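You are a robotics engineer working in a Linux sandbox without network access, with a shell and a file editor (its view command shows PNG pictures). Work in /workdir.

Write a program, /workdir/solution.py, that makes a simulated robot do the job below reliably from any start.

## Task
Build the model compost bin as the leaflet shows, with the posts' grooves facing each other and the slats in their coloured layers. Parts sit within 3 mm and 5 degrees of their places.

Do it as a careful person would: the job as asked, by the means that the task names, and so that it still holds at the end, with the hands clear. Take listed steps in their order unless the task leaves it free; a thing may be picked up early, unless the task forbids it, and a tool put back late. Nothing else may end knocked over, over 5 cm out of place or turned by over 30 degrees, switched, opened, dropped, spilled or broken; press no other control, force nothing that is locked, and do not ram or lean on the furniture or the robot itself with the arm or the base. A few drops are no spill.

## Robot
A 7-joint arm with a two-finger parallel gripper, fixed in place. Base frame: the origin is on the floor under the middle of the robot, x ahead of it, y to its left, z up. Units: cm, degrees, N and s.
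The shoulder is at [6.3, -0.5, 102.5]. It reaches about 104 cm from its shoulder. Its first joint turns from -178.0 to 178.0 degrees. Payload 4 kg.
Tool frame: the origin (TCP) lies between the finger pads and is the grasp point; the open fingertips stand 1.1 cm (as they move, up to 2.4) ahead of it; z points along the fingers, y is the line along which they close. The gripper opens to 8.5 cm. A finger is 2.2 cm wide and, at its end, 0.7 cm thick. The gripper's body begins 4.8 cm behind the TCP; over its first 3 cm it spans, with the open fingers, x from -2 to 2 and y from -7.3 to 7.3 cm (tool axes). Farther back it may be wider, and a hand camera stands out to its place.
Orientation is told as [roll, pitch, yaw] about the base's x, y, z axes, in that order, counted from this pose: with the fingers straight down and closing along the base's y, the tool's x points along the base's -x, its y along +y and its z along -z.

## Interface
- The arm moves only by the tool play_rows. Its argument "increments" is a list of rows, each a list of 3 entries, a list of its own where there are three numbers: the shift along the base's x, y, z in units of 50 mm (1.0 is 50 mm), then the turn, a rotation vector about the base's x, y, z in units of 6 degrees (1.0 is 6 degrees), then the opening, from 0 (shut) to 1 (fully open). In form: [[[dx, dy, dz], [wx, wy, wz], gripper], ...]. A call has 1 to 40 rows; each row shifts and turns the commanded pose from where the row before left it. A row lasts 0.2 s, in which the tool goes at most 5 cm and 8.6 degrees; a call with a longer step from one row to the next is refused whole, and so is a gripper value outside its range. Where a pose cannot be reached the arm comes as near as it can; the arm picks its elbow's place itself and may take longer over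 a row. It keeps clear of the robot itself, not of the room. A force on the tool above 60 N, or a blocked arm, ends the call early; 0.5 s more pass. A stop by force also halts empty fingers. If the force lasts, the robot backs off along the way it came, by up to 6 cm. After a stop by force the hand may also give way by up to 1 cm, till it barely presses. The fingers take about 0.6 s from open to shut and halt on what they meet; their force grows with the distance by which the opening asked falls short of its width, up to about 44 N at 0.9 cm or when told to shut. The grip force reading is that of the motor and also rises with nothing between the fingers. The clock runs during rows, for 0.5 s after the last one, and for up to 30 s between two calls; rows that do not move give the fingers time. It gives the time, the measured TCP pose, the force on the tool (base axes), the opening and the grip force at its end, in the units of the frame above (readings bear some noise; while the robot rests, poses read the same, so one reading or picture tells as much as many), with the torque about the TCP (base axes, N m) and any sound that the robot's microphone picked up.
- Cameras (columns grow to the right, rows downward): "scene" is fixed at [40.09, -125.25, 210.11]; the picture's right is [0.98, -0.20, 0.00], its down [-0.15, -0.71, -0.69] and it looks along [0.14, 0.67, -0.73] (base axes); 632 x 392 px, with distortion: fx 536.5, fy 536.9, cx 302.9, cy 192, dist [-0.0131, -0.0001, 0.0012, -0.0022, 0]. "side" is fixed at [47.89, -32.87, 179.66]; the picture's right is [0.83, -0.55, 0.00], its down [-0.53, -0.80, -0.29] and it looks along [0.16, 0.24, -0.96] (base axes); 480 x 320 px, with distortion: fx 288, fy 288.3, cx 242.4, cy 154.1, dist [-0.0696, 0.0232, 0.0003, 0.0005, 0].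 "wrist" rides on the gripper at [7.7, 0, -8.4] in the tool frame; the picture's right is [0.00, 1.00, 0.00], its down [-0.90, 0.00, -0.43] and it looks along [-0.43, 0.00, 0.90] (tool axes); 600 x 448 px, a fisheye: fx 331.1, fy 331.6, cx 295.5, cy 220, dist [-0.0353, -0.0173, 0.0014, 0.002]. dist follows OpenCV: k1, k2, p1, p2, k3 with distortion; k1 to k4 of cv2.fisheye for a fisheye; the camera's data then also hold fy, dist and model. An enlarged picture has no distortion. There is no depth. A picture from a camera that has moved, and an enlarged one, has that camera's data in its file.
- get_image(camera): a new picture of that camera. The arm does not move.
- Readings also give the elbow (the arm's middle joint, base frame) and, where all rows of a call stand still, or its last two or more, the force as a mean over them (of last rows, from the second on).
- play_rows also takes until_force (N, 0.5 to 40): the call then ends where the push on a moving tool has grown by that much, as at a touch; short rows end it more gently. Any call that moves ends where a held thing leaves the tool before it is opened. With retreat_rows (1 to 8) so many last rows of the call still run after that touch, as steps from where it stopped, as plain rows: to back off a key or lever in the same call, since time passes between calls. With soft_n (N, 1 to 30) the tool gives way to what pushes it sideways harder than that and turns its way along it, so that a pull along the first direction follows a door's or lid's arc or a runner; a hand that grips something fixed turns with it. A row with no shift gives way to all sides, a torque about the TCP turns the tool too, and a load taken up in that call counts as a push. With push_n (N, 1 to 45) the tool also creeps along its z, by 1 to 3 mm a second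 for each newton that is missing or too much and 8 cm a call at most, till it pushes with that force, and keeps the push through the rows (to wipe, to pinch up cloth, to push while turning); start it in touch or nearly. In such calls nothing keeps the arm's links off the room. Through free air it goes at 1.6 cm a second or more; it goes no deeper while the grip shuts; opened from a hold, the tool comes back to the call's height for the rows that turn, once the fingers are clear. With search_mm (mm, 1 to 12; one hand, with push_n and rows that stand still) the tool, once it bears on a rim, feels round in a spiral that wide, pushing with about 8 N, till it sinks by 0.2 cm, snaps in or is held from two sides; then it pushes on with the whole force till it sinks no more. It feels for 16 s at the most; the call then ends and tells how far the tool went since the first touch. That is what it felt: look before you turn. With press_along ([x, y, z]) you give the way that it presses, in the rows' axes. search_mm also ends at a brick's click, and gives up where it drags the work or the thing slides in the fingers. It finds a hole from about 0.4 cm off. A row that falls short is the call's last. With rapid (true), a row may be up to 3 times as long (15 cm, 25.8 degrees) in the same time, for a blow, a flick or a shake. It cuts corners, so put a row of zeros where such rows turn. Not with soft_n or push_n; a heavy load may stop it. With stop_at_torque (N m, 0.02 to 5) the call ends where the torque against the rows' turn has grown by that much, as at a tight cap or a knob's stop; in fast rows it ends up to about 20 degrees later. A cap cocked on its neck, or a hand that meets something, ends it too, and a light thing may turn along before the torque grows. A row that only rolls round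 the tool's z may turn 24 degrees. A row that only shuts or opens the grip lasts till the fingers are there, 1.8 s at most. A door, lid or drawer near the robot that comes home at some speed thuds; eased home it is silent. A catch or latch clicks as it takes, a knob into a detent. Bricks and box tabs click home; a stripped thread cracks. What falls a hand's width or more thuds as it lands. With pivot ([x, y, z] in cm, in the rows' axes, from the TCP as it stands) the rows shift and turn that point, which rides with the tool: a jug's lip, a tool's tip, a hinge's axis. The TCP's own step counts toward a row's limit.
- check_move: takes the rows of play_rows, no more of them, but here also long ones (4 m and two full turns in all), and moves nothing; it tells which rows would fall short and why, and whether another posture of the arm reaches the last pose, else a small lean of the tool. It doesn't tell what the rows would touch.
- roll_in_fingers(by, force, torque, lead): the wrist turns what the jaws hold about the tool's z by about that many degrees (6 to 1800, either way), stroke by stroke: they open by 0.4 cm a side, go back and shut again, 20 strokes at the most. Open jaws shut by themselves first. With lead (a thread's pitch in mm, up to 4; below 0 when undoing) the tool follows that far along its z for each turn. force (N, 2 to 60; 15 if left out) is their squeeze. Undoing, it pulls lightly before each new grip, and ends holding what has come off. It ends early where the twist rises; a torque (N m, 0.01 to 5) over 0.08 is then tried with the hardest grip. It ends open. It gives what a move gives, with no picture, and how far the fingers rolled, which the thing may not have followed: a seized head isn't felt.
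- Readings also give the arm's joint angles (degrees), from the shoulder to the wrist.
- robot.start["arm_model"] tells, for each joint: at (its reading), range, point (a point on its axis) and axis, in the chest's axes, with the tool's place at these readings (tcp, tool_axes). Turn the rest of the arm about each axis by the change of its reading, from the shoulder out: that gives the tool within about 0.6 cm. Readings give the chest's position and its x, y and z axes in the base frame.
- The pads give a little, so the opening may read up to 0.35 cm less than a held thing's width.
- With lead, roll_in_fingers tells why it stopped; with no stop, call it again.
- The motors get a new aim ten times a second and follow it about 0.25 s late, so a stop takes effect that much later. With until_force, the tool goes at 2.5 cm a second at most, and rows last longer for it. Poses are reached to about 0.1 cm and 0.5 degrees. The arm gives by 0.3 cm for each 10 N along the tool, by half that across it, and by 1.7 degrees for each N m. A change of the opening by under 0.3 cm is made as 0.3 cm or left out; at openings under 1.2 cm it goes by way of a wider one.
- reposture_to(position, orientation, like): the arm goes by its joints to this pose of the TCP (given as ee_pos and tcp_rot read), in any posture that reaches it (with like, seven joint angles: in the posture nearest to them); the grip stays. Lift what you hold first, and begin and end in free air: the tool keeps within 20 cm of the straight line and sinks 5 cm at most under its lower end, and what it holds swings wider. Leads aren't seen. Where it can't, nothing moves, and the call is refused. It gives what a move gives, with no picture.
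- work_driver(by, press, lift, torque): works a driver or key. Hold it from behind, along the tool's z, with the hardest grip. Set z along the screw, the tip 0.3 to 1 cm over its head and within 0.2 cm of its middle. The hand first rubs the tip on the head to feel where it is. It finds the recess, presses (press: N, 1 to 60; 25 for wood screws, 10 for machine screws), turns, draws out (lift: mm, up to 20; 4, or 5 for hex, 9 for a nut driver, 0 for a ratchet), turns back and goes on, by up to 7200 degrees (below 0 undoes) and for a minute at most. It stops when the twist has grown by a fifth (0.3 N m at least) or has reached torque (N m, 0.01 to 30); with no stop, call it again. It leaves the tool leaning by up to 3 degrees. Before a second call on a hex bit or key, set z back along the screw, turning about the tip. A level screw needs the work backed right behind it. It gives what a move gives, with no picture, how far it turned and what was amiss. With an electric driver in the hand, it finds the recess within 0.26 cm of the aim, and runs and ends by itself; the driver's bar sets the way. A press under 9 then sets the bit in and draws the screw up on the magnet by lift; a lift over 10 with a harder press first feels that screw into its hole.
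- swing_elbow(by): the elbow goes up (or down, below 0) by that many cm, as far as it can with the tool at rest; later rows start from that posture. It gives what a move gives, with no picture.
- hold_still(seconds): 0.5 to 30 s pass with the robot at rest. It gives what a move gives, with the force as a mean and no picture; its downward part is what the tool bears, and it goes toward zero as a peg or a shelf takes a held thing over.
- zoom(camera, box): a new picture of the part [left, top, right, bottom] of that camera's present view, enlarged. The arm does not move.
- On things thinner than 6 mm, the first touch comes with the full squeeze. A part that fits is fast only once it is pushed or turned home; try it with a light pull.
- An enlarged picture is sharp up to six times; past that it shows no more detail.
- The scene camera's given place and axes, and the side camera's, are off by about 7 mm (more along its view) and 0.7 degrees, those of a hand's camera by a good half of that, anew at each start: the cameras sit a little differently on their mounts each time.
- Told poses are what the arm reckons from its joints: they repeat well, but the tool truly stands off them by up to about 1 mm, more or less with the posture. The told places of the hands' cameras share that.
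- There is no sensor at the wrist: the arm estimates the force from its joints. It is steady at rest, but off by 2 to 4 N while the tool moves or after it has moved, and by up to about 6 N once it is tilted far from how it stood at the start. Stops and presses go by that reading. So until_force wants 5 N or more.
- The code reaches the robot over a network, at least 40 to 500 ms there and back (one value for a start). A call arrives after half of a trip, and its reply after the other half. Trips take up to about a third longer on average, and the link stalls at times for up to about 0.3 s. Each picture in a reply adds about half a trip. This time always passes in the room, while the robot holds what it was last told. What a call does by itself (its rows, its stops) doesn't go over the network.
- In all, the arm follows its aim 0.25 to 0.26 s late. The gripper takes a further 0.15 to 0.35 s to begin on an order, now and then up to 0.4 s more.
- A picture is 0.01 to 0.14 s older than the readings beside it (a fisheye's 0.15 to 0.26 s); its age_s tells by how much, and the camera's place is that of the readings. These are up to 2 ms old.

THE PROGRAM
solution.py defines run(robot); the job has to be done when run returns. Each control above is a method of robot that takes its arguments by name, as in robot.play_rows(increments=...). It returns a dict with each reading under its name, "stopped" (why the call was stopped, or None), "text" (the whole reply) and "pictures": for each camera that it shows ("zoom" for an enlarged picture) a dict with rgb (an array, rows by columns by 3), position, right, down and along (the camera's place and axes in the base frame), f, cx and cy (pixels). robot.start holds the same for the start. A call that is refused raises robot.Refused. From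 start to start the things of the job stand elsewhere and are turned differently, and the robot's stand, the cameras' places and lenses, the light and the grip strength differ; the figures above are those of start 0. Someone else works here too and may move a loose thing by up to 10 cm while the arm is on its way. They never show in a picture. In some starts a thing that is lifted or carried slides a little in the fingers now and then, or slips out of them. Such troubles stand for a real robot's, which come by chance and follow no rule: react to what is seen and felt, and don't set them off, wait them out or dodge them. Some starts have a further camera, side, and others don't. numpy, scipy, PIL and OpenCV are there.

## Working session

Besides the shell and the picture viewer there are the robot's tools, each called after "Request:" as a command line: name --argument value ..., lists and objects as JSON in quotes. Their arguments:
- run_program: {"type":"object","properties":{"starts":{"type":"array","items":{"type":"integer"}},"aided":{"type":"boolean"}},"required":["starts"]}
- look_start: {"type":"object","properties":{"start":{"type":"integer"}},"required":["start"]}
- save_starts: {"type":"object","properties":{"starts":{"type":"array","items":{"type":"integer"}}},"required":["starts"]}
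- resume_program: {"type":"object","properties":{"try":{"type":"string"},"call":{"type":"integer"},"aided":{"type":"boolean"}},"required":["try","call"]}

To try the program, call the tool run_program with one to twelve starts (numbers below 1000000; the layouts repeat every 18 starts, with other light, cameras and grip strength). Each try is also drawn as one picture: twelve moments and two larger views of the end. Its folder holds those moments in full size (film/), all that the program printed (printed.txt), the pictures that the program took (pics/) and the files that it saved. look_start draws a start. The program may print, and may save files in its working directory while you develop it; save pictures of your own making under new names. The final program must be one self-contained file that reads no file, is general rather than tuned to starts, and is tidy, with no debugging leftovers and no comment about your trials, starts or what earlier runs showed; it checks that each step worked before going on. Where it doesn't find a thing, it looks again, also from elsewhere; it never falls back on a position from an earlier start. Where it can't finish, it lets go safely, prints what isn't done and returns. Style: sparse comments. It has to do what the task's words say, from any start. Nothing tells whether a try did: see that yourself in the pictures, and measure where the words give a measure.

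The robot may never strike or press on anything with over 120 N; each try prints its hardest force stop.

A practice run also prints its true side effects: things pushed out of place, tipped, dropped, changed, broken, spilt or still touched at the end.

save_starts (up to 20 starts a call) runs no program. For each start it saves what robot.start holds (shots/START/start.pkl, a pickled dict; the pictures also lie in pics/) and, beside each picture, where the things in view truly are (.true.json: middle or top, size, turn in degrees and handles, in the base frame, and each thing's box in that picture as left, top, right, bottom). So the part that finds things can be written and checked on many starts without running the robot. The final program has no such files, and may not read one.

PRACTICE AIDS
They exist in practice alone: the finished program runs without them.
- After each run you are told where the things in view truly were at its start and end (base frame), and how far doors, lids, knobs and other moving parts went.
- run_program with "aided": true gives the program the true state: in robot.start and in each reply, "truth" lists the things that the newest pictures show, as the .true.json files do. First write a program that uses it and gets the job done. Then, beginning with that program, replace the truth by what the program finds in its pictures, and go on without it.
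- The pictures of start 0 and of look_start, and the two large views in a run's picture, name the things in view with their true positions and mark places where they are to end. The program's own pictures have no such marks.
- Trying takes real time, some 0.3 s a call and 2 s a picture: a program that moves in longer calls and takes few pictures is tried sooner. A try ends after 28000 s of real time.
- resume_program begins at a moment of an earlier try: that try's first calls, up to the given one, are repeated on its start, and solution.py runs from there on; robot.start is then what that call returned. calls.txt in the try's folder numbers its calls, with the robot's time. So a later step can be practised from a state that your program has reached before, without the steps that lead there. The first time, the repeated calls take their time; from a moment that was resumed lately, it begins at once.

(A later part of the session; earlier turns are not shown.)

```bash
cd /workdir && cat src/f_scene.py
```

```text
# ---------------------------------------------------------------- looking at the table

# Spreads of a guessed pose, along and about three axes.
RESTING = np.array([0.6, 0.6, 0.06, 0.3, 0.3, 6.0])
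FITTED = np.array([0.6, 0.6, 0.15, 0.6, 0.6, 6.0])
IN_GROOVES = np.array([0.02, 0.3, 0.3, 0.3, 2.0, 1.0])
FREE = np.array([1.0, 1.0, 1.0, 10.0, 10.0, 10.0])
IN_HAND = np.array([0.5, 0.04, 0.5, 0.5, 5.0, 0.5])
FLAT = ('base', 'rack', 'tray')
TABLE_TOP = block((20, 130), (-100, 100), (60, TABLE))
KIT = {('lid', None): 1, ('tube', None): 1, ('post', None): 4, **{('slat', c): 4 for c in COLOURS}, ('thermometer', None): 1}
RECESSES = {'post': 'socket', 'tube': 'hole', 'slat': 'slot'}
FLIP = {kind: about_middle(kind, [rx(180)])[0] for kind in TWINS}
MARKS = {
    'post': np.array(rectangle(1.4, 1.4, POST_H) + rectangle(0.7, 0.7, POST_H)),
    'tube': ring(1.25, TUBE_H, 8)[:, 0],
    'slat': strokes(rectangle(6.6, 0.4, SLAT_H), 1.5)[:, 0],
    'lid': np.r_[ring(2.3, LID_H + COLLAR_H, 12)[:, 0], strokes(rectangle(8.8, 8.8, LID_H), 6)[:, 0]],
    'thermometer': np.r_[ring(DIAL_R, DIAL_H / 2, 8)[:, 0], np.outer([-2, -4, -6, -7], UP)],
    'socket': strokes(rectangle(1.5, 1.5, 0), 1.0)[:, 0],
    'hole': ring(1.4, 0, 12)[:, 0],
    'slot': strokes(rectangle(6.6, 0.5, 0), 1.5)[:, 0],
}


def marks(part):
    """The points of a part that a picture must show to measure it."""
    whole = part.kind in RECESSES and not part.upright or part.kind not in MARKS
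    return part.skin[::5] if whole else carry(part.T, MARKS[part.kind])


def over(part, points, margin=0.0):
    """Whether points lie above a flat part."""
    return (np.abs(carry(inv(part.T), points)[..., :2]) < part.shape.solids[0][1][:2] + margin).all(-1)


def along(axis):
    return rz(bearing(axis)) @ ry(slant(axis))


class Scene:
    """The robot's knowledge of the table, and the means to look at it."""

    def __init__(self, robot):
        self.robot, self.arm = robot, Arm(robot)
        self.mount, self.calibrated = np.zeros(6), False
        self.lens = View(robot.get_image(camera='wrist')['pictures']['wrist'], self.mount)
        keep_shot(robot.last['pictures']['wrist'], self)  #DBG
        self.camera = inv(self.arm.tool) @ self.lens.told
        self.base, self.fixtures, self.loose, self.built, self.homes = None, [], [], {}, []
        self.held = self.grip = self.white = None
        self.lost, self.unsure = {}, True

    def parts(self):
        return [p for p in [self.base, *self.fixtures, *self.loose, *self.built.values()] if p and p is not self.held]

    def flats(self):
        return [p for p in self.parts() if p.kind in FLAT]

    def screens(self, *without):
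        return [s for p in self.parts() if p not in without for s in p.solids(0.03 if p.kind in FLAT else 0.08)]

    def back(self):
        """Where the leaflet may begin, behind the boards."""
        return max([p.skin[:, 0].max() for p in self.fixtures], default=82.0) + 3

    def world(self, *without):
        """Everything the hand must avoid."""
        solids = [TABLE_TOP] + placed(pose([self.back(), 0, TABLE], ry(-48)), [block((0, 40), (-45, 40), (-20, 0))])
        return Solids(solids + [s for p in self.parts() if p not in without
                                for s in p.solids(0.25 if p.kind in ('post', 'tube', 'holder') and p.upright else 0.0)])

    def floor(self, point):
        flats = [p for p in self.parts() if (p.kind in FLAT or p.kind == 'lid') and over(p, point)]
        return max([p.T[2, 3] + (LID_H if p.kind == 'lid' else 0) for p in flats], default=TABLE)

    def hazard(self, points):
        """How bad it is if the held part falls here: near the table's edge, off the boards, or into the bin."""
        boards = np.concatenate([p.skin for p in self.flats()])
        outside = np.maximum(boards.min(0) + [11, 5, 0] - points, points - boards.max(0) + 4)[..., :2].max(-1).clip(0)
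        return (outside / 3) ** 2 + 4 * over(self.base, points, -3.5) * bool(self.held and self.held.kind == 'slat')

    def lose(self, part):
        """Takes a part off the map, to be looked for round its last pose."""
        self.loose = [p for p in self.loose if p is not part]
        self.built = {key: p for key, p in self.built.items() if p is not part}
        self.lost[part.name], part.hints = part, [part.T] + part.hints[:2]

    def load(self):
        return carry(self.grip, self.held.shape.skin) if self.held else np.zeros((0, 3))

    def body(self):
        return np.r_[hand_skin(self.arm.width), self.load()]

    def travel(self, goal):
        start, body, world = self.arm.tool, self.body(), self.world()
        way = start, goal, body, world, min(1.5, 0.8 * min(world.gap(carry(T, body)) for T in (start, goal)))
        ceiling = max([p.skin[:, 2].max() + 2.5 for p in self.parts()] + [TABLE + 18])
        path = hop(*way) or self.held and low_route(*way, self.load(), self.hazard) or high_route(*way, ceiling)
        if not path:
            raise Trouble('no clear way for the arm')
        note_path(self, path)  #DBG
        pace = 3.0 if self.held else 4.5
        if len(path) > 3:
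            self.arm.move(*path[:-1], pace=pace)
            self.arm.raise_elbow()
            path = path[-1:]
        self.arm.move(*path, pace=3.0)

    def in_the_way(self, tool, with_load=True):
        load = placed(tool @ self.grip, self.held.shape.solids, 0.08) if self.held and with_load else []
        return placed(tool, hand_solids(self.arm.width), 0.1 if with_load else 0.0) + load

    def lens_at(self, tool):
        self.lens.told = tool @ self.camera
        return self.lens.remount(self.mount)

    def picture(self, points=None, margin=0.8, with_load=True):
        """A picture of the hand camera, enlarged round the points if there are any."""
        if points is None:
            shot = self.robot.get_image(camera='wrist')['pictures']['wrist']
        else:
            lens = self.lens_at(self.arm.tool)
            uv = np.clip(lens.project(points), 0, lens.size)
            half = np.clip(np.ptp(uv, axis=0).max() / 2 + margin * lens.scale(points).max(), 50, lens.size.min() / 2 - 1)
            centre = np.clip((uv.min(0) + uv.max(0)) / 2, half, lens.size - half)
            box = [int(x) for x in np.r_[centre - half, centre + half]]
            shot = self.robot.zoom(camera='wrist', box=box)['pictures']['zoom']
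        keep_shot(shot, self)  #DBG
        return View(shot, self.mount, self.in_the_way(self.arm.tool, with_load), self.white)

    def facing(self, point, axes, distance, side=0.0):
        """The tool pose that has the point in the middle of the free part of the picture."""
        return pose(point - axes @ (self.camera[:3, 3] + [-0.19 * distance, side, 0.98 * distance]), axes)

    def views_of(self, points, stances, margin=0.8):
        """Enlarged pictures from stances given as heading (from the robot's), lean, side step and distance."""
        centre, world, views = points.mean(0), self.world(), []
        for heading, lean, side, distance in stances:
            for change, more in itertools.product((0, 10, -10, 20, -20, 30), (0, -3, 3, -6, 7)):
                turn = bearing(centre - SHOULDER) + heading
                T = self.facing(centre, attitude(turn, lean + change * np.cos(np.radians(heading))), distance + more, side)
                if strain(T) < 2 and world.gap(carry(T, self.body())) > 2.5:
                    self.travel(T)
                    views.append(self.picture(points, margin))
                    break
        if not views:
            raise Trouble('no place to look from')
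        return views

    def vantage(self, tool, landmarks, skip=0):
        """A pose near `tool`, turned like it, from which the landmarks are in plain view."""
        points = np.concatenate([marks(p) for p in landmarks]) + 0.12 * UP
        ahead, body, world = unit(tool[:3, 0] * [1, 1, 0]), self.body(), self.world()
        axes, screens = np.stack([ahead, np.cross(UP, ahead), UP]), self.screens(*landmarks)
        steps = itertools.product((0, -4, 4, -8, -13), (0, 3.5, -3.5, 7, -7, 12, -12, 18, -18), (2.5, 5, 8, 11, 15, 20))
        found = []
        for step in sorted(steps, key=norm):
            if len(found) > skip and norm(step) / 40 > sorted(f[0] for f in found)[skip]:
                break
            T = shifted(tool, np.array(step) @ axes)
            if strain(T) > 3.5:
                continue
            lens = self.lens_at(T)
            hidden = ~lens.covers(lens.project(points), 12) | Solids(screens + self.in_the_way(T)).hide(lens.eye, points)
            cost = norm(step) / 40 + 2.5 * hidden.mean() + (max(0, slant(lens.eye - points.mean(0)) - 20) / 40) ** 2
            if self.held:
                cost += step[2] / 40 + self.hazard(carry(T, self.load().mean(0))) / 20
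            if world.gap(carry(T, body)) > 1.8:
                found.append((cost, T))
        if len(found) <= skip:
            raise Trouble('no place to look from')
        return sorted(found, key=lambda f: f[0])[skip][1]

    def judge(self, part, views, found, others):
        """Edges confirm a part only as far as its colour is there too."""
        T, share = found
        if part.material not in ('post', 'tube', 'lid') + COLOURS:
            return T, share
        colour = colour_share(views, part.material, part.shape, T, others)
        log('        colour %s %.2f edges %.2f' % (part.name, colour, share))  #DBG
        return T, share * min(1.0, 0.1 + colour / 0.7)

    def refit(self, part, views, span=0.6, turns=(0,), sigma=RESTING, twins=yaws(1)):
        """Best pose of a part near its believed one, and how well the pictures confirm it."""
        others = self.screens(part, *(self.flats() if part.kind in RECESSES.values() else ()))
        frame = pose(marks(part).mean(0), rz(bearing(part.T[:3, 0])))
        guesses = [frame @ turned(rz(a)) @ inv(frame) @ part.T @ S for a in turns for S in twins]
        step = max(0.05, span / 12)
        guesses = [part.T] + scan(views, part.shape, guesses, span, step, others, min(4, len(guesses)))
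        fits = [fit(views, part.shape, T, sigma, others, 2.5 * step, pose(marks(Part(part.kind, T)).mean(0), frame[:3, :3]))
                for T in guesses]
        T, share = max((self.judge(part, views, f, others) for f in fits), key=lambda f: f[1])
        show('refit ' + part.name, views, part.shape, part.T, T, others, share)  #DBG
        return T, share

    def measure(self, part, fitted=False):
        """Updates a part from an enlarged picture; returns how far it was off, or None if it is not there."""
        views = [self.picture(marks(part), 1.2)]
        built = part in self.built.values()
        twins = yaws(4 if part.kind == 'post' and part.upright and not built else 1)
        sigma = RESTING if not (fitted or built) else IN_GROOVES if part.kind == 'slat' else FITTED
        T, share = self.refit(part, views, 0.6, (0,), sigma, twins)
        if share < 0.7:
            wider = self.refit(part, views, 1.5, range(-12, 13, 3), sigma, twins)
            T, share = wider if wider[1] > share + 0.15 else (T, share)
        if share < 0.5:
            return None
        shift, turn = difference(part.T, T)
        part.T = T
        return norm(shift) + norm(turn) / 10

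    def inspect(self, tool, landmarks, fitted=False):
        """Measures the landmarks from near a tool pose, if need be from a second place."""
        for skip in (0, 6):
            self.travel(self.vantage(tool, landmarks, skip))
            changes = [self.measure(p, fitted) for p in landmarks]
            if None not in changes:
                return max(changes)
        part = landmarks[changes.index(None)]
        self.unsure |= part not in self.loose
        if part.kind in TWINS:
            self.lose(part)
        raise Trouble('the %s is not where it was' % part.name)

    def measure_grip(self):
        """Finds how the held part sits between the fingers."""
        part, tool = self.held, self.arm.tool
        T, lens = tool @ self.grip, self.lens_at(tool)
        lens.hand = self.in_the_way(tool, False)
        points = carry(T, lens.visible(part.shape, T, ()).mean(1))
        views = [self.picture(points, 0.5, False)]
        pads = tool @ pose([0, 0, fingertip(self.arm.width) - 1.0])
        sigma = IN_HAND * ([1, 1, 1, 6, 1, 6] if self.arm.width > 2.7 or part.kind == 'thermometer' else 1)
        best = fit_held(views, part.shape, T, sigma, pads)
        keep_grip(part, T, sigma, pads, best[0], self)  #DBG
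        show('grip ' + part.name, views, part.shape, T, best[0], (), best[1], pads)  #DBG
        if best[1] < 0.45:
            raise Trouble('cannot see how the %s is held' % part.name)
        self.grip = inv(tool) @ best[0]


# ---------------------------------------------------------------- finding the parts

ALL_ROUND = [(0, 45, 0, 24), (0, 20, 13, 23), (0, -8, 0, 24), (0, 20, -13, 23)]
WIDE_ROUND = [(0, 12, 0, 36), (0, 26, 12, 34), (0, 26, -12, 34), (0, -4, 0, 34)]
BOARD_TOP = TABLE + BOARD_H


class Finder(Scene):
    def __init__(self, robot):
        super().__init__(robot)
        self.asides = itertools.cycle((0.0, 5.0, -5.0))

    def missing(self, kind, colour=None):
        return KIT[kind, colour] - sum((p.kind, p.colour) == (kind, colour) for p in self.parts())

    def refresh(self):
        """Looks for lost parts where they were last, and failing that over the whole table."""
        if self.lost or self.unsure:
            self.arm.set_opening(FULL_OPENING)
        for part in list(self.lost.values()):
            self.unsure = self.unsure or not self.examine(part, part.middle)
        for _ in range(2):
            if self.unsure:
                self.survey(next(self.asides))
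                self.unsure = any(self.missing(*k) > 0 for k in KIT)
        self.lost, self.unsure = {}, False

    def survey(self, aside):
        views = self.overview(aside)
        (self.check_base if self.calibrated else self.find_base)(views)
        spots = [p.T for p in self.fixtures if p.kind in FLAT]
        if len(spots) < 2:
            wood = sum(plan_view(views, t, [BOARD_TOP]) for t in ('wood', 'lid', 'post') + COLOURS).clip(0, 1)
            spots = sorted((raised(T, BOARD_TOP) for T, _ in peaks(wood, (14.9, 15.2), range(-45, 45, 3), 2, 0.4)),
                           key=lambda T: -T[1, 3])
        for T in spots:
            views += self.views_of(carry(T, rectangle(17, 17, 0)), [
                (0, 12, 0, 42), (0, 26, 9 + aside, 40), (0, 26, -9 + aside, 40), (0, -4, 0, 40)], 1.0)
        self.fixtures = [p for p in self.fixtures if p.kind not in FLAT] + [
            p for kind, T in zip(('rack', 'tray'), spots) for p in self.confirm(kind, [(T, 1)], 0, views, 1, None, range(-4, 5), 2.0, 0.25)]
        if len(self.flats()) < 3:
            raise Trouble('the rack and the tray are not both in view')
        self.find_standing(views)
        for kind, colour in KIT:
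            for _ in range(self.missing(kind, colour)):
                part = Part(kind, np.eye(4), colour)
                if not self.search(self.lost.get(part.name, part), views):
                    break
        show_all(self, views)  #DBG

    def overview(self, aside):
        views = []
        for x, y, heading in ((62, 20, 8), (64, -10, -4), (60, -38, -14)):
            axes = attitude(heading, 10)
            T = lifted(pose([x - aside, y + aside, TABLE + 50] - axes @ self.camera[:3, 3], axes), 0)
            if not self.base and not views:
                self.arm.move(raised(self.arm.tool, max(0, TABLE + 34 - self.arm.tool[2, 3])))
                self.arm.reposture(T)
            self.travel(T)
            views.append(self.picture())
        self.white = table_white(views)
        for v in views:
            v.white = self.white
        return views

    def base_by_colour(self, views):
        spots = peaks(plan_view(views, 'base', [TABLE + BASE_H]), (10, 10), range(0, 90, 3), 1, 0.15)
        if not spots:
            raise Trouble('the base is not in view')
        return raised(spots[0][0], TABLE + BASE_H)

    def find_base(self, views):
        """Finds the base, and on it how the hand's camera truly sits."""
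        self.base = Part('base', self.base_by_colour(views))
        close = self.views_of(carry(self.base.T, rectangle(10, 10, 0)), [
            (0, 24, 0, 33), (0, 8, 9, 32), (75, 15, 0, 32), (135, -3, 0, 31), (0, 8, -9, 32), (-75, 15, 0, 32),
            (-135, -3, 0, 31)], 1.5)
        result = calibrate(close, self.base.T, self.mount)
        log('calibration', len(close), result and (result[0], result[1][:3, 3], bearing(result[1][:3, 0]), result[2]))  #DBG
        if result is None or result[2] > 0.04:
            raise Trouble('the base did not show well enough to calibrate the camera')
        self.mount, self.base.T, self.calibrated = result[0], result[1], True
        for v in views:
            v.remount(self.mount)

    def check_base(self, views):
        """Follows the base, with what is built on it, if it has been moved."""
        before = self.base.T
        for again in (False, True):
            if again:
                self.move_base(nearest(self.base_by_colour(views) @ yaws(4), before))
            close = self.views_of(carry(self.base.T, rectangle(10, 10, 0)), [(0, 24, 0, 36), (0, 8, 10, 35), (0, 8, -10, 35)], 3.0)
            views += close
            for span, turns in ((0.6, (0,)), (3.0, range(-8, 9, 2))):
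                T, share = self.refit(self.base, close, span, turns)
                if share > 0.55:
                    return self.move_base(T)
        self.move_base(before)
        raise Trouble('the base is not in view')

    def move_base(self, T):
        for part in self.built.values():
            part.T = T @ inv(self.base.T) @ part.T
        self.base.T = T

    def confirm(self, kind, spots, height, views, count, colour=None, turns=(0,), span=0.9, least=0.5):
        """The best-fitting parts of a kind at the spots found by colour."""
        found = []
        for T, score in spots:
            part = Part(kind, raised(T, height), colour)
            near = [v for v in views if v.covers(v.project(part.middle))]
            if near and (kind in FLAT or all(norm(part.middle - p.middle) > 1.5 for p in self.parts())):
                part.T, share = self.refit(part, sorted(near, key=lambda v: -v.scale(part.middle))[:4], span, turns)
                log('      colour %.2f' % score, T[:2, 3])  #DBG
                if share > least:
                    found.append((share + score / 2, part))
        best = []
        for _, part in sorted(found, key=lambda f: -f[0]):
            if len(best) < count and all(norm(part.middle - p.middle) > 2.0 for p in best):
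                best.append(part)
        return best

    def find_standing(self, views):
        """Finds the parts that stand on the boards, and remembers the recesses that hold them."""
        boards, foot = [p for p in self.fixtures if p.kind in FLAT], BOARD_TOP - SLOT_DEPTH
        zone = np.any([over(p, GROUND, 1.0) for p in boards], 0)

        def wanted(kind, colour=None):
            return self.missing(kind, colour) * (Part(kind, None, colour).name not in self.lost)

        def standing(material, heights, half, turns, count):
            return peaks(plan_view(views, material, BOARD_TOP + np.array(heights)) * zone, half, turns, count + 1, 0.15)

        if self.missing('lid'):
            spots = peaks(plan_view(views, 'lid', [BOARD_TOP + LID_H]), (8.7, 8.7), range(0, 90, 3), 1, 0.4)
            self.loose += [p for T, score in spots for p in self.confirm('lid', [(T, score)], self.floor(T[:3, 3]), views, 1, None, range(-3, 4))]
        if wanted('tube'):
            self.loose += self.confirm('tube', standing('tube', (2, 5, 8, 11), (0.9, 0.9), [0], 1), foot, views, 1)
        if wanted('post'):
            spots = standing('post', (2, 5, 8), (1.1, 1.1), [0], 5)
            self.loose += self.confirm('post', spots, foot, views, wanted('post'), None, range(0, 360, 6))
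            spots = [s for s in spots if all(norm((s[0][:3, 3] - p.middle)[:2]) > 3 for p in self.loose)]
            self.fixtures += self.confirm('holder', spots, BOARD_TOP, views, 3 - len(self.fixtures))
        for colour in COLOURS:
            if wanted('slat', colour):
                spots = standing(colour, [2], (6.35, 0.4), range(0, 180, 3), 4)
                self.loose += self.confirm('slat', spots, foot, views, wanted('slat', colour), colour, range(-2, 3), least=0.4)
        for part, board in itertools.product(self.loose, boards):
            if (part.kind in RECESSES and part.upright and over(board, part.middle) and part.T[2, 3] < foot + SLOT_DEPTH / 2
                    and all(norm(p.T[:2, 3] - part.T[:2, 3]) > 2 for p in self.recesses())):
                self.homes.append((RECESSES[part.kind], board.kind, inv(board.T) @ raised(part.T, SLOT_DEPTH)))

    def recesses(self):
        return [Part(kind, board.T @ T) for kind, on, T in self.homes for board in self.fixtures if board.kind == on]

    def spots(self, part, plan, count, contrast):
        """The places that stand out in a map, with those first where the part is likely to be."""
        if part.name in self.lost:
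            likely = norm((GROUND - part.middle)[..., :2], axis=-1) < 15
        else:
            likely = np.any([over(p, GROUND, 4.0) for p in self.fixtures if p.kind == ('rack' if part.colour else 'tray')], 0)
        zone = np.any([over(p, GROUND, 25.0 if part.name in self.lost else 5.0) for p in self.flats()], 0)
        found = peaks(plan * zone * (GROUND[..., 0] < self.back()) * np.where(likely, 1.0, 0.3), (1.6, 1.6), [0], count, 0.01, contrast)
        log('spots', part.name, [(T[:2, 3], round(s, 3)) for T, s in found])  #DBG
        return [T[:3, 3] for T, _ in found]

    def search(self, part, views):
        """Examines the places where the pictures show something unknown in the part's colour."""
        if part.kind == 'thermometer':
            return self.search_thermometer(part, views, 5)
        known = [s for p in self.parts() if p.material in ALIKE[part.material] for s in p.solids(0.2)]
        plan = sum(plan_view(views, part.material, [TABLE + h], known) for h in (0.8, 2.2, 3.6))
        places = self.spots(part, plan, 4, 0.3) + [part.middle] * (part.name in self.lost)
        return any(self.examine(part, place) for place in places)

    def search_thermometer(self, part, views, count):
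        """Steel has no colour of its own: it shows by edges that no known thing accounts for."""
        plates = [p for p in self.parts() if p.kind in FLAT + ('lid',)]
        outlines = np.concatenate([carry(raised(p.T, -depth), p.shape.lines) for p in plates + self.recesses()
                                   for depth in (0, 0.5, 1, 1.4, 2.2)[:5 if p is self.base else 1 if p.kind == 'lid' else 4]])
        known = [s for p in self.parts() if p not in plates for s in p.solids(0.3)]
        cues = {v: strange_edges(v, outlines) for v in views if v.fisheye is None}
        plan = np.max([plan_view(cues, cues.get, [TABLE + h], known) for h in (1.2, 2.6, 4.0)], 0)
        if ('lid',) in self.built:
            lid = self.built['lid',]
            plan = np.where(over(lid, GROUND), plan_view(cues, cues.get, [lid.T[2, 3] + 2.4]), plan)
        return any(self.locate_thermometer(part, place) for place in self.spots(part, plan, count, 0.3))

    def keep(self, part, T, share):
        """Puts a part on the map if the pictures confirm it and it rests on something."""
        solid = skin(part.shape.solids[:1], 0.4)
        gap = Solids(self.screens() + [TABLE_TOP]).gap(carry(T, solid))
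        log('   keep', part.name, '%.2f gap %.2f' % (share, gap), carry(T, part.shape.middle), T[:3, 0], T[:3, 2], true_place(self, part, T))  #DBG
        if share < 0.5 or not (-1.7 if part.kind != 'thermometer' else -0.5) < gap < 0.4:
            return False
        part.T = T
        self.loose.append(part)
        self.lost.pop(part.name, None)
        return True

    def examine(self, part, place):
        """Looks from four sides for a part that lies any way up near a place."""
        if part.kind == 'thermometer':
            around = np.array([*place[:2], self.floor(place)]) + ring(14, 0, 8)[:, 0]
            return (self.locate_thermometer(part, part.T[:3, 3])
                    or self.search_thermometer(part, self.views_of(around, WIDE_ROUND, 0), 2))
        things = [p for p in self.parts() if p.kind not in FLAT + ('lid',)]
        alike, screens = ([s for p in things if (p.material in ALIKE[part.material]) == same for s in p.solids(0.15)]
                          for same in (True, False))
        for reach in (11.0, 9.0):
            centre = np.array([*place[:2], self.floor(place) + max(1.5, part.shape.middle[2])])
            views = self.views_of(centre + ring(reach, 0, 8)[:, 0], ALL_ROUND, 0)
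            votes = [evidence(v, part.material, alike, screens) for v in views]
            found = lump(views, votes, centre, self.world())
            note_lump(self, part, views, votes, centre, found)  #DBG
            if found is None:
                return False
            place, axes = found
            if norm((place - centre)[:2]) < 4:
                break
        return self.keep(part, *self.pose_of(part, views, votes, place, axes[0 if part.kind == 'lid' else 2]))

    def pose_of(self, part, views, votes, middle, axis):
        """Pose of a part from its rough middle and axis. Its top is up, or else away from where its foot came down."""
        shape, others = part.shape, self.screens()
        upwards = axis[2] if abs(axis[2]) > 0.5 else axis @ (middle - [*part.T[:2, 3], middle[2]] + part.T[:3, 2])
        frame = pose(middle, along(axis if upwards > 0 else -axis))
        period, posture = {'slat': (180, ry(-90)), 'tube': (1, rz(0))}.get(part.kind, (90, rz(0)))
        guesses = [frame @ turned(rz(a) @ posture) @ pose(-shape.middle) for a in range(0, period, 30)]
        covers = sorted((cover_best(views, votes, shape, T, self.floor(middle)) for T in guesses), key=lambda c: -c[1])
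        twins = yaws(4) if part.kind == 'post' else yaws(1)
        guesses = [T @ S for T, score in covers[:3] if score > 0.7 * covers[0][1] for S in twins] + part.hints
        T, share = max((self.judge(part, views, fit(views, shape, T, FREE, others, 0.4), others) for T in guesses), key=lambda f: f[1])
        show('examine ' + part.name, views, shape, covers[0][0], T, others, share, always=True)  #DBG
        return T @ FLIP[part.kind] if part.kind == 'slat' and T[2, 2] < 0 else T, share

    def locate_thermometer(self, part, place):
        """Finds the thermometer, lying or standing on its dial, from the place of its head."""
        head, world, others = np.array([*place[:2], self.floor(place) + DIAL_R]), self.world(), self.screens()
        views = self.views_of(head + ring(7.0, 0, 8)[:, 0], [(0, 22, 0, 25), (65, 0, 0, 25), (-65, 0, 0, 25)], 0)
        guesses = [raised(p.T, STEM_L) for p in self.fixtures if p.kind == 'holder' and norm(p.T[:2, 3] - head[:2]) < 4]
        for floor in {self.floor(head + d) for d in ring(1.5, 0, 8)[:, 0]}:
            guesses.append(pose([*head[:2], floor + DIAL_H], rx(180)))
            for heading, tilt in itertools.product(range(0, 360, 8), (14.5, 7, 0, -7, -13, 22)):
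                T = pose([*head[:2], floor + DIAL_R + 0.1], rz(heading) @ ry(90 - tilt)) @ pose(-DIAL_H / 2 * UP)
                if -0.6 < world.gap(carry(T, np.outer([-3, -4, -5, -6, -7], UP))) < (0.9 if tilt else 9):
                    guesses.append(T)
        guesses = scan(views, part.shape, guesses, 2.6, 0.2, others, 6) + part.hints
        T, share = max((fit(views, part.shape, T, FREE, others, 0.4) for T in guesses), key=lambda f: f[1])
        show('thermometer', views, part.shape, guesses[0], T, others, share)  #DBG
        return norm(T[:2, 3] - head[:2]) < 5 and self.keep(part, pose(T[:3, 3], along(T[:3, 2])), share)
```

```bash
cd /workdir && cat summ.py; python summ.py runs/017_start8 runs/017_start11 runs/017_start13 2>&1 | cut -c1-200 | head -230
```

```text
import sys,re
for r in sys.argv[1:]:
    print('#####',r)
    for l in open(r+'/log.txt'):
        l=l.rstrip()
        m=re.search(r'lowered to (\S+) (.*)',l)
        bad=m and (float(m[1])>0.3 or m[2]!='(0, 0)')
        sh=re.match(r'  \[\d+\] .* share (\S+)',l)
        if '!!' in l or 'TROUBLE' in l or bad or l.startswith('== rest') or 'thermometer' in l and l.startswith('==') or (sh and float(sh[1])<0.7) or ('tight' in l and float(l.split()[3])>float(l.split()[1])+0.04): print(l[:200])
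##### runs/017_start8
TROUBLE harness drop t 340.9 call 135 [ 56.07 -24.83  87.24]
== rest z0 [ 42.23 -37.37] post [ 42.71 -23.84  80.06] z0 cost 8.0 leans 0 0 w 2.4 [ 0.04 -0.    8.97] t 344.8 real 441 call 137
     tight 0.58 loose 0.92 [ 0.01  0.04  1.8   0.24 -0.78 -0.09]
   !! t 445.4 stopped in row 19: the held thing left the tool; the commanded pose is now the measured one ['stopped in row 19: the held thing left the tool; the commanded pose is now the measured one'
TROUBLE a part slipped out of the fingers t 445.4 call 177 [47.4   6.41 87.66]
TROUBLE harness drop t 620.5 call 258 [ 54.01 -10.03  90.69]
  [034] refit tube share 0.69 shot 68 [ 54.07 -13.58  77.32] 38.5 moved [ 0.09 -0.09 -0.13  0.3   0.24 -0.14]
     tight 0.84 loose 0.97 [-0.08  0.01  0.2   0.19  0.31  0.73]
  [039] refit tube share 0.61 shot 72 [51.68  0.37 74.77] -110.8 moved [ 0.03  0.04 -0.07 -0.11  0.04 -0.13]
  [040] refit tube share 0.62 shot 72 [51.68  0.37 74.77] -119.7 moved [ 0.03  0.04 -0.08 -0.11  0.04 -9.  ]
  [041] refit brown slat share 0.69 shot 73 [67.92 20.69 74.43] 90.3 moved [-0.02  0.05 -0.02 -0.03  0.01  0.61]
  [042] refit brown slat share 0.63 shot 73 [67.89 20.69 74.43] 90.0 moved [-0.04  0.05 -0.02 -0.04  0.01  0.34]
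  [047] refit brown slat share 0.67 shot 78 [62.81 20.72 74.42] 89.3 moved [-0.12  0.04 -0.02 -0.02 -0.01 -0.35]
  [048] refit brown slat share 0.59 shot 78 [63.16 20.71 74.44] 92.7 moved [ 0.23  0.04 -0.   -0.   -0.02  3.06]
   !! t 828.5 stopped in row 9: the held thing left the tool; the commanded pose is now the measured one ['stopped in row 9: the held thing left the tool; the commanded pose is now the measured one']
TROUBLE a part slipped out of the fingers t 828.5 call 352 [62.84 22.1  82.54]
  [055] refit brown slat share 0.69 shot 88 [47.84 20.74 74.45] 89.8 moved [-0.04 -0.02  0.05 -0.12  0.    0.  ]
  [056] refit brown slat share 0.69 shot 88 [47.83 20.58 74.38] 89.8 moved [-0.04 -0.18 -0.02  0.08  0.01  0.07]
  [057] refit brown slat share 0.69 shot 89 [47.84 20.52 74.41] 90.0 moved [ 0.01 -0.22 -0.04  0.25  0.01  0.2 ]
  [058] refit brown slat share 0.69 shot 89 [47.84 20.52 74.41] 90.0 moved [ 0.01 -0.22 -0.04  0.25  0.01  0.21]
   !! t 950.0 stopped in row 6: the held thing left the tool; the commanded pose is now the measured one ['stopped in row 6: the held thing left the tool; the commanded pose is now the measured one']
TROUBLE a part slipped out of the fingers t 950.0 call 405 [47.82 22.2  81.13]
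  [059] examine brown slat share 0.68 shot 92 [47.91 20.82 77.66] 89.8 moved [ 0.03 -0.01  0.03  0.    1.52  0.03]
     tight 0.66 loose 0.89 [-0.05 -0.02  0.26 -0.04  3.29 -0.07]
     tight 0.88 loose 0.97 [-0.1   0.   -0.24  0.06  1.38 -0.08]
   !! t 1276.2 stopped in row 6: the held thing left the tool; the commanded pose is now the measured one ['stopped in row 6: the held thing left the tool; the commanded pose is now the measured one']
TROUBLE a part slipped out of the fingers t 1276.2 call 549 [58.   22.45 81.1 ]
     tight 0.91 loose 0.96 [ 0.04  0.06  0.09  0.01 -1.18  0.07]
  [090] refit green slat share 0.67 shot 128 [47.99 36.48 74.45] 89.7 moved [ 0.03  0.02  0.01  0.01 -0.01  0.03]
   !! t 1614.2 stopped in row 23: the held thing left the tool; the commanded pose is now the measured one ['heard: thud', 'stopped in row 23: the held thing left the tool; the commanded pose is now t
TROUBLE a part slipped out of the fingers t 1614.2 call 704 [62.43 -5.03 92.33]
  [113] examine yellow slat share 0.55 shot 153 [63.3  -2.91 74.52] 99.1 moved [ 0.04 -0.01  0.59 -1.12  4.22 -0.15]
TROUBLE the hand cannot get at the yellow slat t 1642.7 call 719 [ 53.45 -17.38  90.  ]
  [114] examine yellow slat share 0.51 shot 157 [66.4  -2.4  74.58] -80.9 moved [   3.17    0.49    0.58   28.54 -177.55    1.03]
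TROUBLE the hand cannot get at the yellow slat t 1675.7 call 734 [ 56.39 -15.33  87.65]
  [115] examine yellow slat share 0.50 shot 161 [66.45 -2.41 74.49] -80.8 moved [ 0.05 -0.01  0.48 -0.03  0.84  0.04]
TROUBLE the hand cannot get at the yellow slat t 1709.6 call 749 [ 56.32 -15.34  87.64]
  [116] examine yellow slat share 0.51 shot 165 [66.45 -2.43 74.46] -80.6 moved [   3.22    0.47    0.5    28.84 -176.14   -1.13]
TROUBLE the hand cannot get at the yellow slat t 1743.6 call 764 [ 56.37 -15.34  87.68]
  [117] examine yellow slat share 0.54 shot 169 [66.42 -2.4  74.55] -81.1 moved [ 0.02  0.    0.55 -0.81 -0.17 -0.27]
TROUBLE the hand cannot get at the yellow slat t 1777.4 call 779 [ 56.41 -15.29  87.69]
##### runs/017_start11
TROUBLE harness drop t 359.6 call 153 [ 53.91 -14.59  87.62]
== rest z0 [ 48.6  -30.15] post [ 48.18 -23.37  79.9 ] z0 cost 8.0 leans 0 0 w 2.4 [ 0.02 -0.    8.99] t 363.4 real 495 call 155
  [020] refit socket share 0.50 shot 40 [ 48.6  -30.23  75.45] -87.4 moved [-0.   -0.08  0.04  0.07  0.04  0.46]
     tight 0.63 loose 0.68 [ 0.21  0.03  0.18 -0.3  -3.41  0.04]
  [022] grip post share 0.63 shot 41 [ 51.99 -29.94  77.9 ] -88.1 moved [-0.03  0.04  0.04 -0.16 -0.43  0.08]
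  lowered to 1.26 (0, 0)
  [023] refit socket share 0.64 shot 42 [ 48.78 -30.3   75.51] -87.7 moved [ 0.2  -0.04  0.04  0.07  0.04  0.89]
     tight 0.51 loose 0.97 [-0.11 -0.02  0.69  0.04  5.83 -0.06]
   !! t 433.1 stopped in row 5: the force on the tool changed by as much as was asked; the commanded pose now lies on the row's line, as far along as the tool got []
  lowered to 0.59 (0, 0)
  lowered to -0.20 (1, 0)
  [038] refit tube share 0.42 shot 59 [60.86 -4.14 74.76] -177.2 moved [ 0.01  0.01  0.04 -0.01 -0.35 -0.03]
  [039] refit tube share 0.42 shot 59 [60.86 -4.14 74.76] 173.8 moved [ 0.01  0.01  0.04  0.01 -0.35 -9.02]
  [040] refit tube share 0.64 shot 60 [60.89 -4.14 74.71] -177.2 moved [ 0.03  0.01 -0.01 -0.03 -0.29  0.  ]
  [041] refit tube share 0.65 shot 60 [60.88 -4.14 74.71] -174.2 moved [ 0.03  0.01 -0.01 -0.03 -0.28  2.99]
TROUBLE harness drop t 624.8 call 292 [71.54 -8.79 92.03]
     tight 0.82 loose 0.91 [-0.03 -0.03 -0.08  0.26  1.99 -0.1 ]
  [054] refit brown slat share 0.68 shot 76 [47.93 15.97 74.39] 88.1 moved [-0.   -0.05  0.01  0.02 -0.   -0.23]
  [055] refit brown slat share 0.68 shot 76 [47.93 15.97 74.39] 88.1 moved [-0.   -0.05  0.01  0.02 -0.   -0.23]
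     tight 0.66 loose 0.83 [-0.18 -0.02 -0.07  0.02  0.61  0.09]
TROUBLE the hand cannot get at the brown slat t 911.0 call 399 [ 58.4  -11.15  91.16]
TROUBLE the hand cannot get at the brown slat t 954.5 call 415 [ 62.06 -17.95  90.63]
TROUBLE the hand cannot get at the brown slat t 998.8 call 430 [ 62.07 -17.94  90.64]
TROUBLE the hand cannot get at the brown slat t 1041.5 call 445 [ 62.07 -17.96  90.58]
TROUBLE the hand cannot get at the brown slat t 1087.3 call 461 [ 62.01 -17.98  90.6 ]
TROUBLE the hand cannot get at the brown slat t 1129.7 call 476 [ 61.89 -18.01  90.61]
##### runs/017_start13
  [001] thermometer share 0.66 shot 22 [ 57.2  -17.82  76.05] -24.1 moved [ 0.02 -0.02  0.15 -1.78 -3.84  1.5 ]
TROUBLE harness drop t 196.6 call 81 [ 51.49 -11.04  87.83]
== rest z0 [ 42.8  -42.67] post [ 42.87 -42.8   79.96] z0 cost 8.0 leans 0 0 w 2.4 [-0.   -0.04  9.01] t 200.2 real 290 call 83
  [005] refit socket share 0.54 shot 25 [ 42.83 -42.72  75.48] -3.2 moved [ 0.03 -0.05  0.03 -0.03  0.02 -0.81]
  [006] refit socket share 0.64 shot 25 [ 42.85 -42.7   75.49] -4.2 moved [ 0.05 -0.02  0.05 -0.04  0.04 -1.85]
     tight 0.36 loose 0.77 [-0.6   0.02  1.23 -0.09 -0.97 -0.05]
  lowered to 1.23 (0, 0)
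  [008] refit socket share 0.54 shot 27 [ 42.82 -42.64  75.51] -3.1 moved [-0.01  0.08  0.03 -0.06  0.02  0.02]
  [009] refit socket share 0.68 shot 27 [ 42.84 -42.61  75.52] -2.0 moved [ 0.01  0.11  0.05 -0.09  0.04  1.13]
     tight 0.59 loose 0.96 [-0.17  0.01  1.33  0.64  0.14  0.07]
     tight 0.73 loose 1.00 [-0.13  0.02  0.34  0.04 -0.58  0.1 ]
TROUBLE harness drop t 506.7 call 242 [55.99 -4.03 90.73]
== rest z0 [ 52.74 -22.76] tube [ 52.82 -22.79  81.69] z0 cost 8.0 leans 0 0 w 2.1 [ 0.03  0.03 12.53] t 510.2 real 616 call 244
     tight 0.41 loose 0.58 [-0.84 -0.01  1.2  -0.56  0.76  0.06]
  [035] grip tube share 0.58 shot 56 [ 50.55 -19.93  76.75] 3.7 moved [-0.84 -0.01  1.2  -0.56  0.76  0.06]
  lowered to 1.36 (0, 0)
     tight 0.48 loose 0.77 [ 0.65  0.08  0.82  0.37 -4.34 -0.01]
  [049] refit brown slat share 0.53 shot 73 [63.42 16.02 74.36] 90.0 moved [ 0.02  0.02 -0.06 -0.12  0.01  0.  ]
  [050] refit brown slat share 0.53 shot 73 [63.42 16.02 74.36] 90.0 moved [ 0.02  0.02 -0.06 -0.11  0.01  0.  ]
   !! t 704.8 stopped in row 11: the held thing left the tool; the commanded pose is now the measured one ['stopped in row 11: the held thing left the tool; the commanded pose is now the measured one'
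TROUBLE a part slipped out of the fingers t 704.8 call 347 [64.97 14.99 83.53]
  [051] examine brown slat share 0.63 shot 77 [64.63 13.75 75.79] -59.3 moved [ 0.03  0.05  0.42  0.43 -0.77 -0.01]
== rest z90 [66.22 16.95] brown slat [63.25 12.93 75.74] z88 cost 57.8 leans 2 0 w 3.2 [ 0.   -2.18  1.6 ] t 732.5 real 856 call 362
  [052] refit brown slat share 0.67 shot 78 [61.97 12.06 75.68] -59.0 moved [ 0.1  -0.05 -0.01 -0.07 -0.02  0.32]
  [053] refit brown slat share 0.67 shot 78 [61.97 12.06 75.68] -59.0 moved [ 0.1  -0.05 -0.01 -0.07 -0.02  0.32]
TROUBLE the fingers missed the brown slat t 766.6 call 371 [63.12 12.82 82.73]
  [054] examine brown slat share 0.52 shot 82 [65.74 14.34 75.77] -58.4 moved [ 0.04  0.03  0.1  -2.09  4.67  0.13]
== rest z90 [66.22 16.95] brown slat [64.38 13.5  75.68] z87 cost 59.4 leans -5 -5 w 3.2 [-2.2  -2.26  1.6 ] t 794.2 real 916 call 386
  [055] refit brown slat share 0.56 shot 83 [62.98 12.56 75.59] -58.2 moved [-0.03 -0.1   0.01  0.02  0.01  0.16]
  [056] refit brown slat share 0.56 shot 83 [62.98 12.56 75.59] -58.2 moved [-0.03 -0.1   0.01  0.02  0.01  0.16]
  [057] refit brown slat share 0.50 shot 84 [62.97 12.61 75.59] -58.1 moved [-0.01  0.04  0.    0.01  0.03  0.13]
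  [058] refit brown slat share 0.50 shot 84 [62.97 12.61 75.59] -58.1 moved [-0.01  0.04  0.    0.01  0.03  0.13]
TROUBLE the fingers missed the brown slat t 832.5 call 397 [62.62 15.43 82.83]
  [059] examine brown slat share 0.65 shot 88 [63.75 13.15 75.63] 119.0 moved [ 0.    0.03  0.44 -3.28  4.49 -0.29]
== rest z90 [63.44 18.55] brown slat [65.15 13.92 75.72] z87 cost 58.6 leans 5 5 w 3.2 [-4.2   2.26  1.6 ] t 862.4 real 985 call 413
  [060] refit brown slat share 0.62 shot 89 [63.75 13.38 75.67] 118.6 moved [-0.01  0.24  0.04 -0.01 -0.02 -0.38]
  [061] refit brown slat share 0.62 shot 89 [63.75 13.38 75.67] 118.6 moved [-0.01  0.24  0.04 -0.01 -0.02 -0.38]
TROUBLE the fingers missed the brown slat t 896.5 call 423 [67.   10.02 82.75]
  [063] examine brown slat share 0.48 shot 94 [64.83 13.77 75.51] -61.0 moved [  -2.76   -1.51   -0.14   85.77 -154.32    0.03]
  [065] examine brown slat share 0.45 shot 112 [64.87 13.78 75.48] 119.0 moved [ 0.04  0.03  0.18  2.72 -3.04  0.03]
  [066] examine brown slat share 0.46 shot 116 [67.66 15.27 75.73] -61.2 moved [ 0.05 -0.01  0.09 -1.97  5.4  -0.24]
  [067] examine brown slat share 0.48 shot 124 [67.65 15.27 75.75] -61.2 moved [ 0.06  0.01  0.1  -1.53  4.39 -0.23]
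  [068] examine brown slat share 0.00 shot 128 [63.75 13.38 75.67] 118.6 moved [  7.51  64.8    9.2  -77.96 -67.13  57.41]
  [069] examine brown slat share 0.57 shot 132 [67.65 15.33 75.77] -60.9 moved [ 0.05  0.03  0.12 -2.3   4.15 -0.02]
== rest z90 [ 50.36 -26.6 ] brown slat [66.26 14.56 75.66] z86 cost 48.3 leans 4 0 w 3.2 [ 2.   -2.18  1.6 ] t 1107.0 real 1198 call 554
  [071] refit brown slat share 0.59 shot 133 [64.73 13.73 75.54] -61.2 moved [-0.13 -0.05 -0.02 -0.05 -0.02 -0.34]
  [072] refit brown slat share 0.42 shot 133 [64.58 13.68 75.54] -63.0 moved [-0.28 -0.1  -0.02 -0.06 -0.01 -2.14]
  [073] refit brown slat share 0.69 shot 134 [64.82 13.63 75.57] -61.3 moved [ 0.09 -0.09  0.03  0.07  0.02 -0.1 ]
  [074] refit brown slat share 0.69 shot 134 [64.82 13.63 75.57] -61.3 moved [ 0.09 -0.09  0.03  0.07  0.02 -0.1 ]
TROUBLE the fingers missed the brown slat t 1144.5 call 564 [66.72 12.49 82.69]
  [075] examine brown slat share 0.57 shot 138 [68.84 15.96 75.74] -61.4 moved [ 0.05  0.03  0.1  -2.24  4.21 -0.01]
== rest z90 [ 50.36 -26.6 ] brown slat [67.44 15.19 75.64] z86 cost 48.4 leans 4 0 w 3.2 [ 0.   -2.18  1.6 ] t 1172.3 real 1260 call 579
  [077] refit brown slat share 0.65 shot 140 [66.16 14.5  75.53] -61.4 moved [-0.08  0.02  0.    0.02  0.02 -0.06]
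  [078] refit brown slat share 0.53 shot 140 [65.98 14.38 75.53] -60.9 moved [-0.27 -0.09  0.    0.02  0.02  0.41]
TROUBLE the fingers missed the brown slat t 1215.0 call 590 [67.21 14.93 82.68]
```

```bash
cd /workdir && cat src/z_dbg.py; cat off.py; ls runs/017_start8 | head -20; ls runs/017_start8/film
```

```text
def overlay(v, items, sc=1):
    im = cv2.resize(v.rgb, None, fx=sc, fy=sc, interpolation=cv2.INTER_CUBIC)
    for shape, T, others, col in items:
        for a, b in (v.project(carry(T, v.visible(shape, T, others))) + 0.5) * sc - 0.5:
            a, b = a + 0.2 * (b - a), b + 0.2 * (a - b)
            cv2.line(im, tuple((a * 16).astype(int)), tuple((b * 16).astype(int)), col, 1, cv2.LINE_AA, 4)
    return np.ascontiguousarray(im[::-1, ::-1, ::-1])


import os, pickle, time
np.set_printoptions(precision=2, suppress=True, linewidth=200)
DBG = dict(n=0, lines=[], shots=[], t0=time.time(), dir='.')


RESUME = None
DBG['calls'] = 0


class Counted:
    def __init__(self, robot):
        self.robot, self.start, self.Refused, self.last = robot, robot.start, robot.Refused, None

    def __getattr__(self, name):
        def call(**k):
            t = time.time()
            self.last = getattr(self.robot, name)(**k)
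            DBG['calls'] += 1
            DBG['wait'] = DBG.get('wait', 0) + time.time() - t
            return self.last
        return call


def start_log(robot):
    DBG.update(n=0, lines=[], shots=[], grips=[], states={}, t0=time.time(), calls=0)
    return Counted(robot)


def save_state(job):
    def pack(p):
        return (p.kind, p.colour, p.T)
    if job.base and not job.held:
        DBG['states'][DBG['calls']] = dict(base=pack(job.base), fixtures=list(map(pack, job.fixtures)), loose=list(map(pack, job.loose)),
                                           built={k: pack(p) for k, p in job.built.items()}, homes=list(job.homes), mount=job.mount, white=job.white)


def unpack_state(job, st):
    def part(t):
        return Part(t[0], t[2], t[1])
    job.base, job.fixtures, job.loose = part(st['base']), list(map(part, st['fixtures'])), list(map(part, st['loose']))
    job.built = {k: part(t) for k, t in st['built'].items()}
    job.homes, job.mount, job.white, job.calibrated = st['homes'], st['mount'], st['white'], True


def restore(job):
    if RESUME is None:
        return
    import base64
    st, stale = pickle.loads(base64.b64decode(RESUME))
    unpack_state(job, st)
    job.arm.opening = job.arm.width
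    job.unsure = stale


def keep_grip(part, T, sigma, pads, found, scene):
    truth = [t for t in (scene.robot.last.get('truth') or []) if norm(np.array(t.get('centre', t.get('middle', [0, 0, 0]))) - carry(T, part.shape.middle)) < 2.5]
    DBG['grips'].append(dict(shot=len(DBG['shots']) - 1, kind=part.kind, T=T, sigma=sigma, pads=pads, found=found, truth=truth))
    if truth:
        c = np.array(truth[0].get('centre', truth[0].get('middle')))
        log('     truth - prior', pads[:3, :3].T @ (c - carry(T, part.shape.middle)), 'truth - found', pads[:3, :3].T @ (c - carry(found, part.shape.middle)), {k: v for k, v in truth[0].items() if k not in ('name', 'centre', 'box', 'middle')})


def log(*a):
    DBG['lines'].append(' '.join(str(x) for x in a))
    with open(DBG['dir'] + '/log.txt', 'a') as f:
        f.write(DBG['lines'][-1] + '\n')


def keep_shot(shot, scene):
    DBG['shots'].append(({k: v for k, v in shot.items() if k != 'rgb'}, scene.arm.tool, scene.arm.width))


def show(tag, views, shape, T0, T, others, share, frame=None, always=False):
    if not always and (len(views) > 3 or views and views[0].fisheye is not None):
        log('  (%s share %.2f)' % (tag, share), T[:3, 3], '%.1f' % bearing(T[:3, 0]))
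        return
    DBG['n'] += 1
    d = np.array(difference(T0, T))
    if frame is not None:
        M = inv(frame) @ T @ inv(T0) @ frame
        d = np.array(difference(np.eye(4), M))
    log('  [%03d] %s share %.2f' % (DBG['n'], tag, share), 'shot', len(DBG['shots']), T[:3, 3], '%.1f' % bearing(T[:3, 0]), 'moved', d.ravel())
    if views:
        im = np.hstack([overlay(v, [(shape, T, others, (255, 0, 0))]) for v in views])
        cv2.putText(im, '%03d %s %.2f' % (DBG['n'], tag, share), (4, 18), 0, 0.6, (255, 0, 255), 2)
        cv2.imwrite(DBG['dir'] + '/f%03d.jpg' % DBG['n'], im, [1, 88])


def show_all(scene, views):
    DBG['n'] += 1
    ims = [overlay(v, [(p.shape, p.T, scene.screens(p), (255, 0, 0)) for p in scene.parts()]) for v in views]
    ims = [cv2.copyMakeBorder(im, 0, 600 - im.shape[0], 0, 600 - im.shape[1], 0) for im in ims]
    ims += [ims[0] * 0] * (-len(ims) % 4)
    cv2.imwrite(DBG['dir'] + '/f%03d.jpg' % DBG['n'], np.vstack([np.hstack(ims[k:k + 4]) for k in range(0, len(ims), 4)]), [1, 88])
    log('  [%03d] survey' % DBG['n'], sorted(p.name for p in scene.parts()), 'real %.0f' % (time.time() - DBG['t0']))
    DBG.setdefault('surveys', []).append([(p.kind, p.colour, p.T) for p in scene.parts()])


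def note_reply(reply):
    extra = [l for l in reply['text'].splitlines() if any(w in l.lower() for w in ('sound', 'thud', 'click', 'short', 'left the', 'slid', 'slip'))]
    if reply['stopped'] or extra:
        log('   !! t %.1f' % reply['time_s'], reply['stopped'], extra)


def end_log(job):
    pickle.dump(dict(shots=DBG['shots'], mount=job.mount, camera=job.camera, surveys=DBG.get('surveys'), grips=DBG['grips'], states=DBG['states'], lumps=DBG.get('lumps'), white=job.white), open('dbg.pkl', 'wb'))
    print('built', len(job.built), 'real %.0f s' % (time.time() - DBG['t0']), 'waiting %.0f' % DBG['wait'], 'sim', job.arm.reply['time_s'], 'pics', len(DBG['shots']))


def pack_scene(job):
    return [(p.kind, p.colour, p.T) for p in job.parts()]


def truth_of(job):
    return job.robot.last.get('truth') or []


def true_place(job, part, T):
    c = carry(T, part.shape.middle)
    near = [t for t in truth_of(job) if part.kind in t.get('name', '')]
    if not near:
        return ''
    t = min(near, key=lambda t: norm(np.array(t.get('centre', t.get('middle'))) - c))
    return 'truth - found %s %s' % (np.array(t.get('centre', t.get('middle'))) - c, {k: v for k, v in t.items() if k not in ('centre', 'box', 'middle')})


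def note_lump(job, part, views, votes, centre, found):
    log('   lump', part.name, centre, 'shots', len(DBG['shots']) - len(views), len(DBG['shots']), found and (found[0], found[1][2]))
    DBG.setdefault('lumps', []).append(dict(shots=list(range(len(DBG['shots']) - len(views), len(DBG['shots']))), kind=part.kind, colour=part.colour,
                                            T=part.T, hints=list(part.hints), centre=centre, scene=pack_scene(job), truth=truth_of(job)))


def note_move(job, part, move):
    if move:
        cost, grasp, goal, site = move
        at = job.arm.tool if job.held else part.T @ grasp.G
        log('==', site.key or 'rest z%.0f %s' % (slant(goal[:3, 2]), goal[:2, 3]), part.name, part.middle, 'z%.0f' % slant(part.T[:3, 2]), 'cost %.1f' % cost,
            'leans %.0f %.0f' % tuple((180 - slant(T[:3, 2])) * np.sign(T[2, 0] + 0.001) for T in (at, goal @ grasp.G)), 'w %.1f' % grasp.width, grasp.G[:3, 3],
            't', job.arm.reply['time_s'], 'real %.0f' % (time.time() - DBG['t0']), 'call', DBG['calls'])


DROPS = {}


def note_path(job, path):
    """Practice harness: lets go of the load somewhere along chosen carries."""
    if not job.held or len(path) < 4:
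        return
    low = [carry(T, job.load())[:, 2].min() - TABLE for T in path]
    log('   carry', len(path), 'heights %.1f %.1f %.1f' % (min(low), np.median(low), max(low)))
    seed = int(abs(job.robot.start['ee_pos'][0] * 1000 + job.mount[0] * 1e6))
    rng = DBG.setdefault('rng', np.random.default_rng(seed))
    name = job.held.kind
    if job.held.upright and rng.random() < DROPS.get(name, 0) and DBG.get('dropped', 0) < DROPS.get('most', 99):
        DBG['dropped'] = DBG.get('dropped', 0) + 1
        k = int(rng.integers(1, len(path) + 1))
        arm = job.arm
        rows = []
        for A, B in zip([arm.aim] + path[:k], path[:k]):
            shift, turn = difference(A, B)
            n = int(max(norm(shift) / 3.0, norm(turn) / 8)) + 1
            rows += [[(shift / n / 5).tolist(), (turn / n / 6).tolist(), 0.0]] * n
        for r in range(max(0, len(rows) - 2), len(rows)):
            rows[r] = rows[r][:2] + [min(1.0, (arm.width + 1.5) / FULL_OPENING)]
        rows += [[[0, 0, 0], [0, 0, 0], rows[-1][2]]] * 4 + [[[0, 0, 0], [0, 0, 0], 0.0]] * 5
        for r in range(0, len(rows), 40):
            arm.read(job.robot.play_rows(increments=rows[r:r + 40]))
        arm.aim = arm.tool
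        log('   HARNESS dropped the', job.held.name, 'at', k, 'of', len(path), arm.tool[:3, 3], 'height %.1f' % low[k - 1])
        raise Trouble('harness drop')
from sol import *
import sol,glob,pickle,types
def load(run):
    d=pickle.load(open(f'/workdir/runs/{run}/dbg.pkl','rb'))
    files=[f for f in sorted(glob.glob(f'/workdir/runs/{run}/pics/*.png'),key=lambda f:int(f.split('/')[-1].split('_')[0])) if not f.split('/')[-1].startswith('000')]
    assert len(files)==len(d['shots']),(len(files),len(d['shots']))
    white=next(iter(d['states'].values()))['white'] if d['states'] else d.get('white')
    def view(k):
        shot,tool,width=d['shots'][k][:3]
        v=View(dict(shot,rgb=cv2.imread(files[k])[:,:,::-1].copy()),d['mount'],placed(tool,hand_solids(width),0.1),white)
        v.tool=tool; v.width=width
        return v
    d['view']=view; d['files']=files; d['white']=white
    return d
def bare(d,survey=0):
    j=Job.__new__(Job); j.mount=d['mount']; j.camera=d['camera']; j.calibrated=True; j.white=d['white']
    j.base=None; j.fixtures=[]; j.loose=[]; j.built={}; j.held=j.grip=None; j.homes=[]; j.lost={}; j.unsure=False; j.failed_grasps=[]; j.rescues=3
    j.arm=types.SimpleNamespace(reply=dict(time_s=0),width=0); j.robot=types.SimpleNamespace(last={})
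    for kind,col,T in (d['surveys'][survey] if isinstance(survey,int) else survey):
        p=Part(kind,T,col)
        if kind=='base': j.base=p
        elif kind in('rack','tray','holder'): j.fixtures.append(p)
        else: j.loose.append(p)
    for part, board in itertools.product(j.loose, j.fixtures):
        if part.kind in RECESSES and part.upright and board.kind in FLAT and over(board, part.middle):
            j.homes.append((RECESSES[part.kind], board.kind, inv(board.T) @ raised(part.T, SLOT_DEPTH)))
    return j
DBG['dir']='/workdir/view'
calls.txt
dbg.pkl
f001.jpg
f002.jpg
f003.jpg
f004.jpg
f005.jpg
f006.jpg
f007.jpg
f008.jpg
f009.jpg
f010.jpg
f011.jpg
f012.jpg
f013.jpg
f014.jpg
f015.jpg
f016.jpg
f017.jpg
f018.jpg
00_0s.png
01_42s.png
02_101s.png
03_191s.png
04_272s.png
05_424s.png
06_592s.png
07_915s.png
08_1072s.png
09_1265s.png
10_1561s.png
11_1795s.png
```

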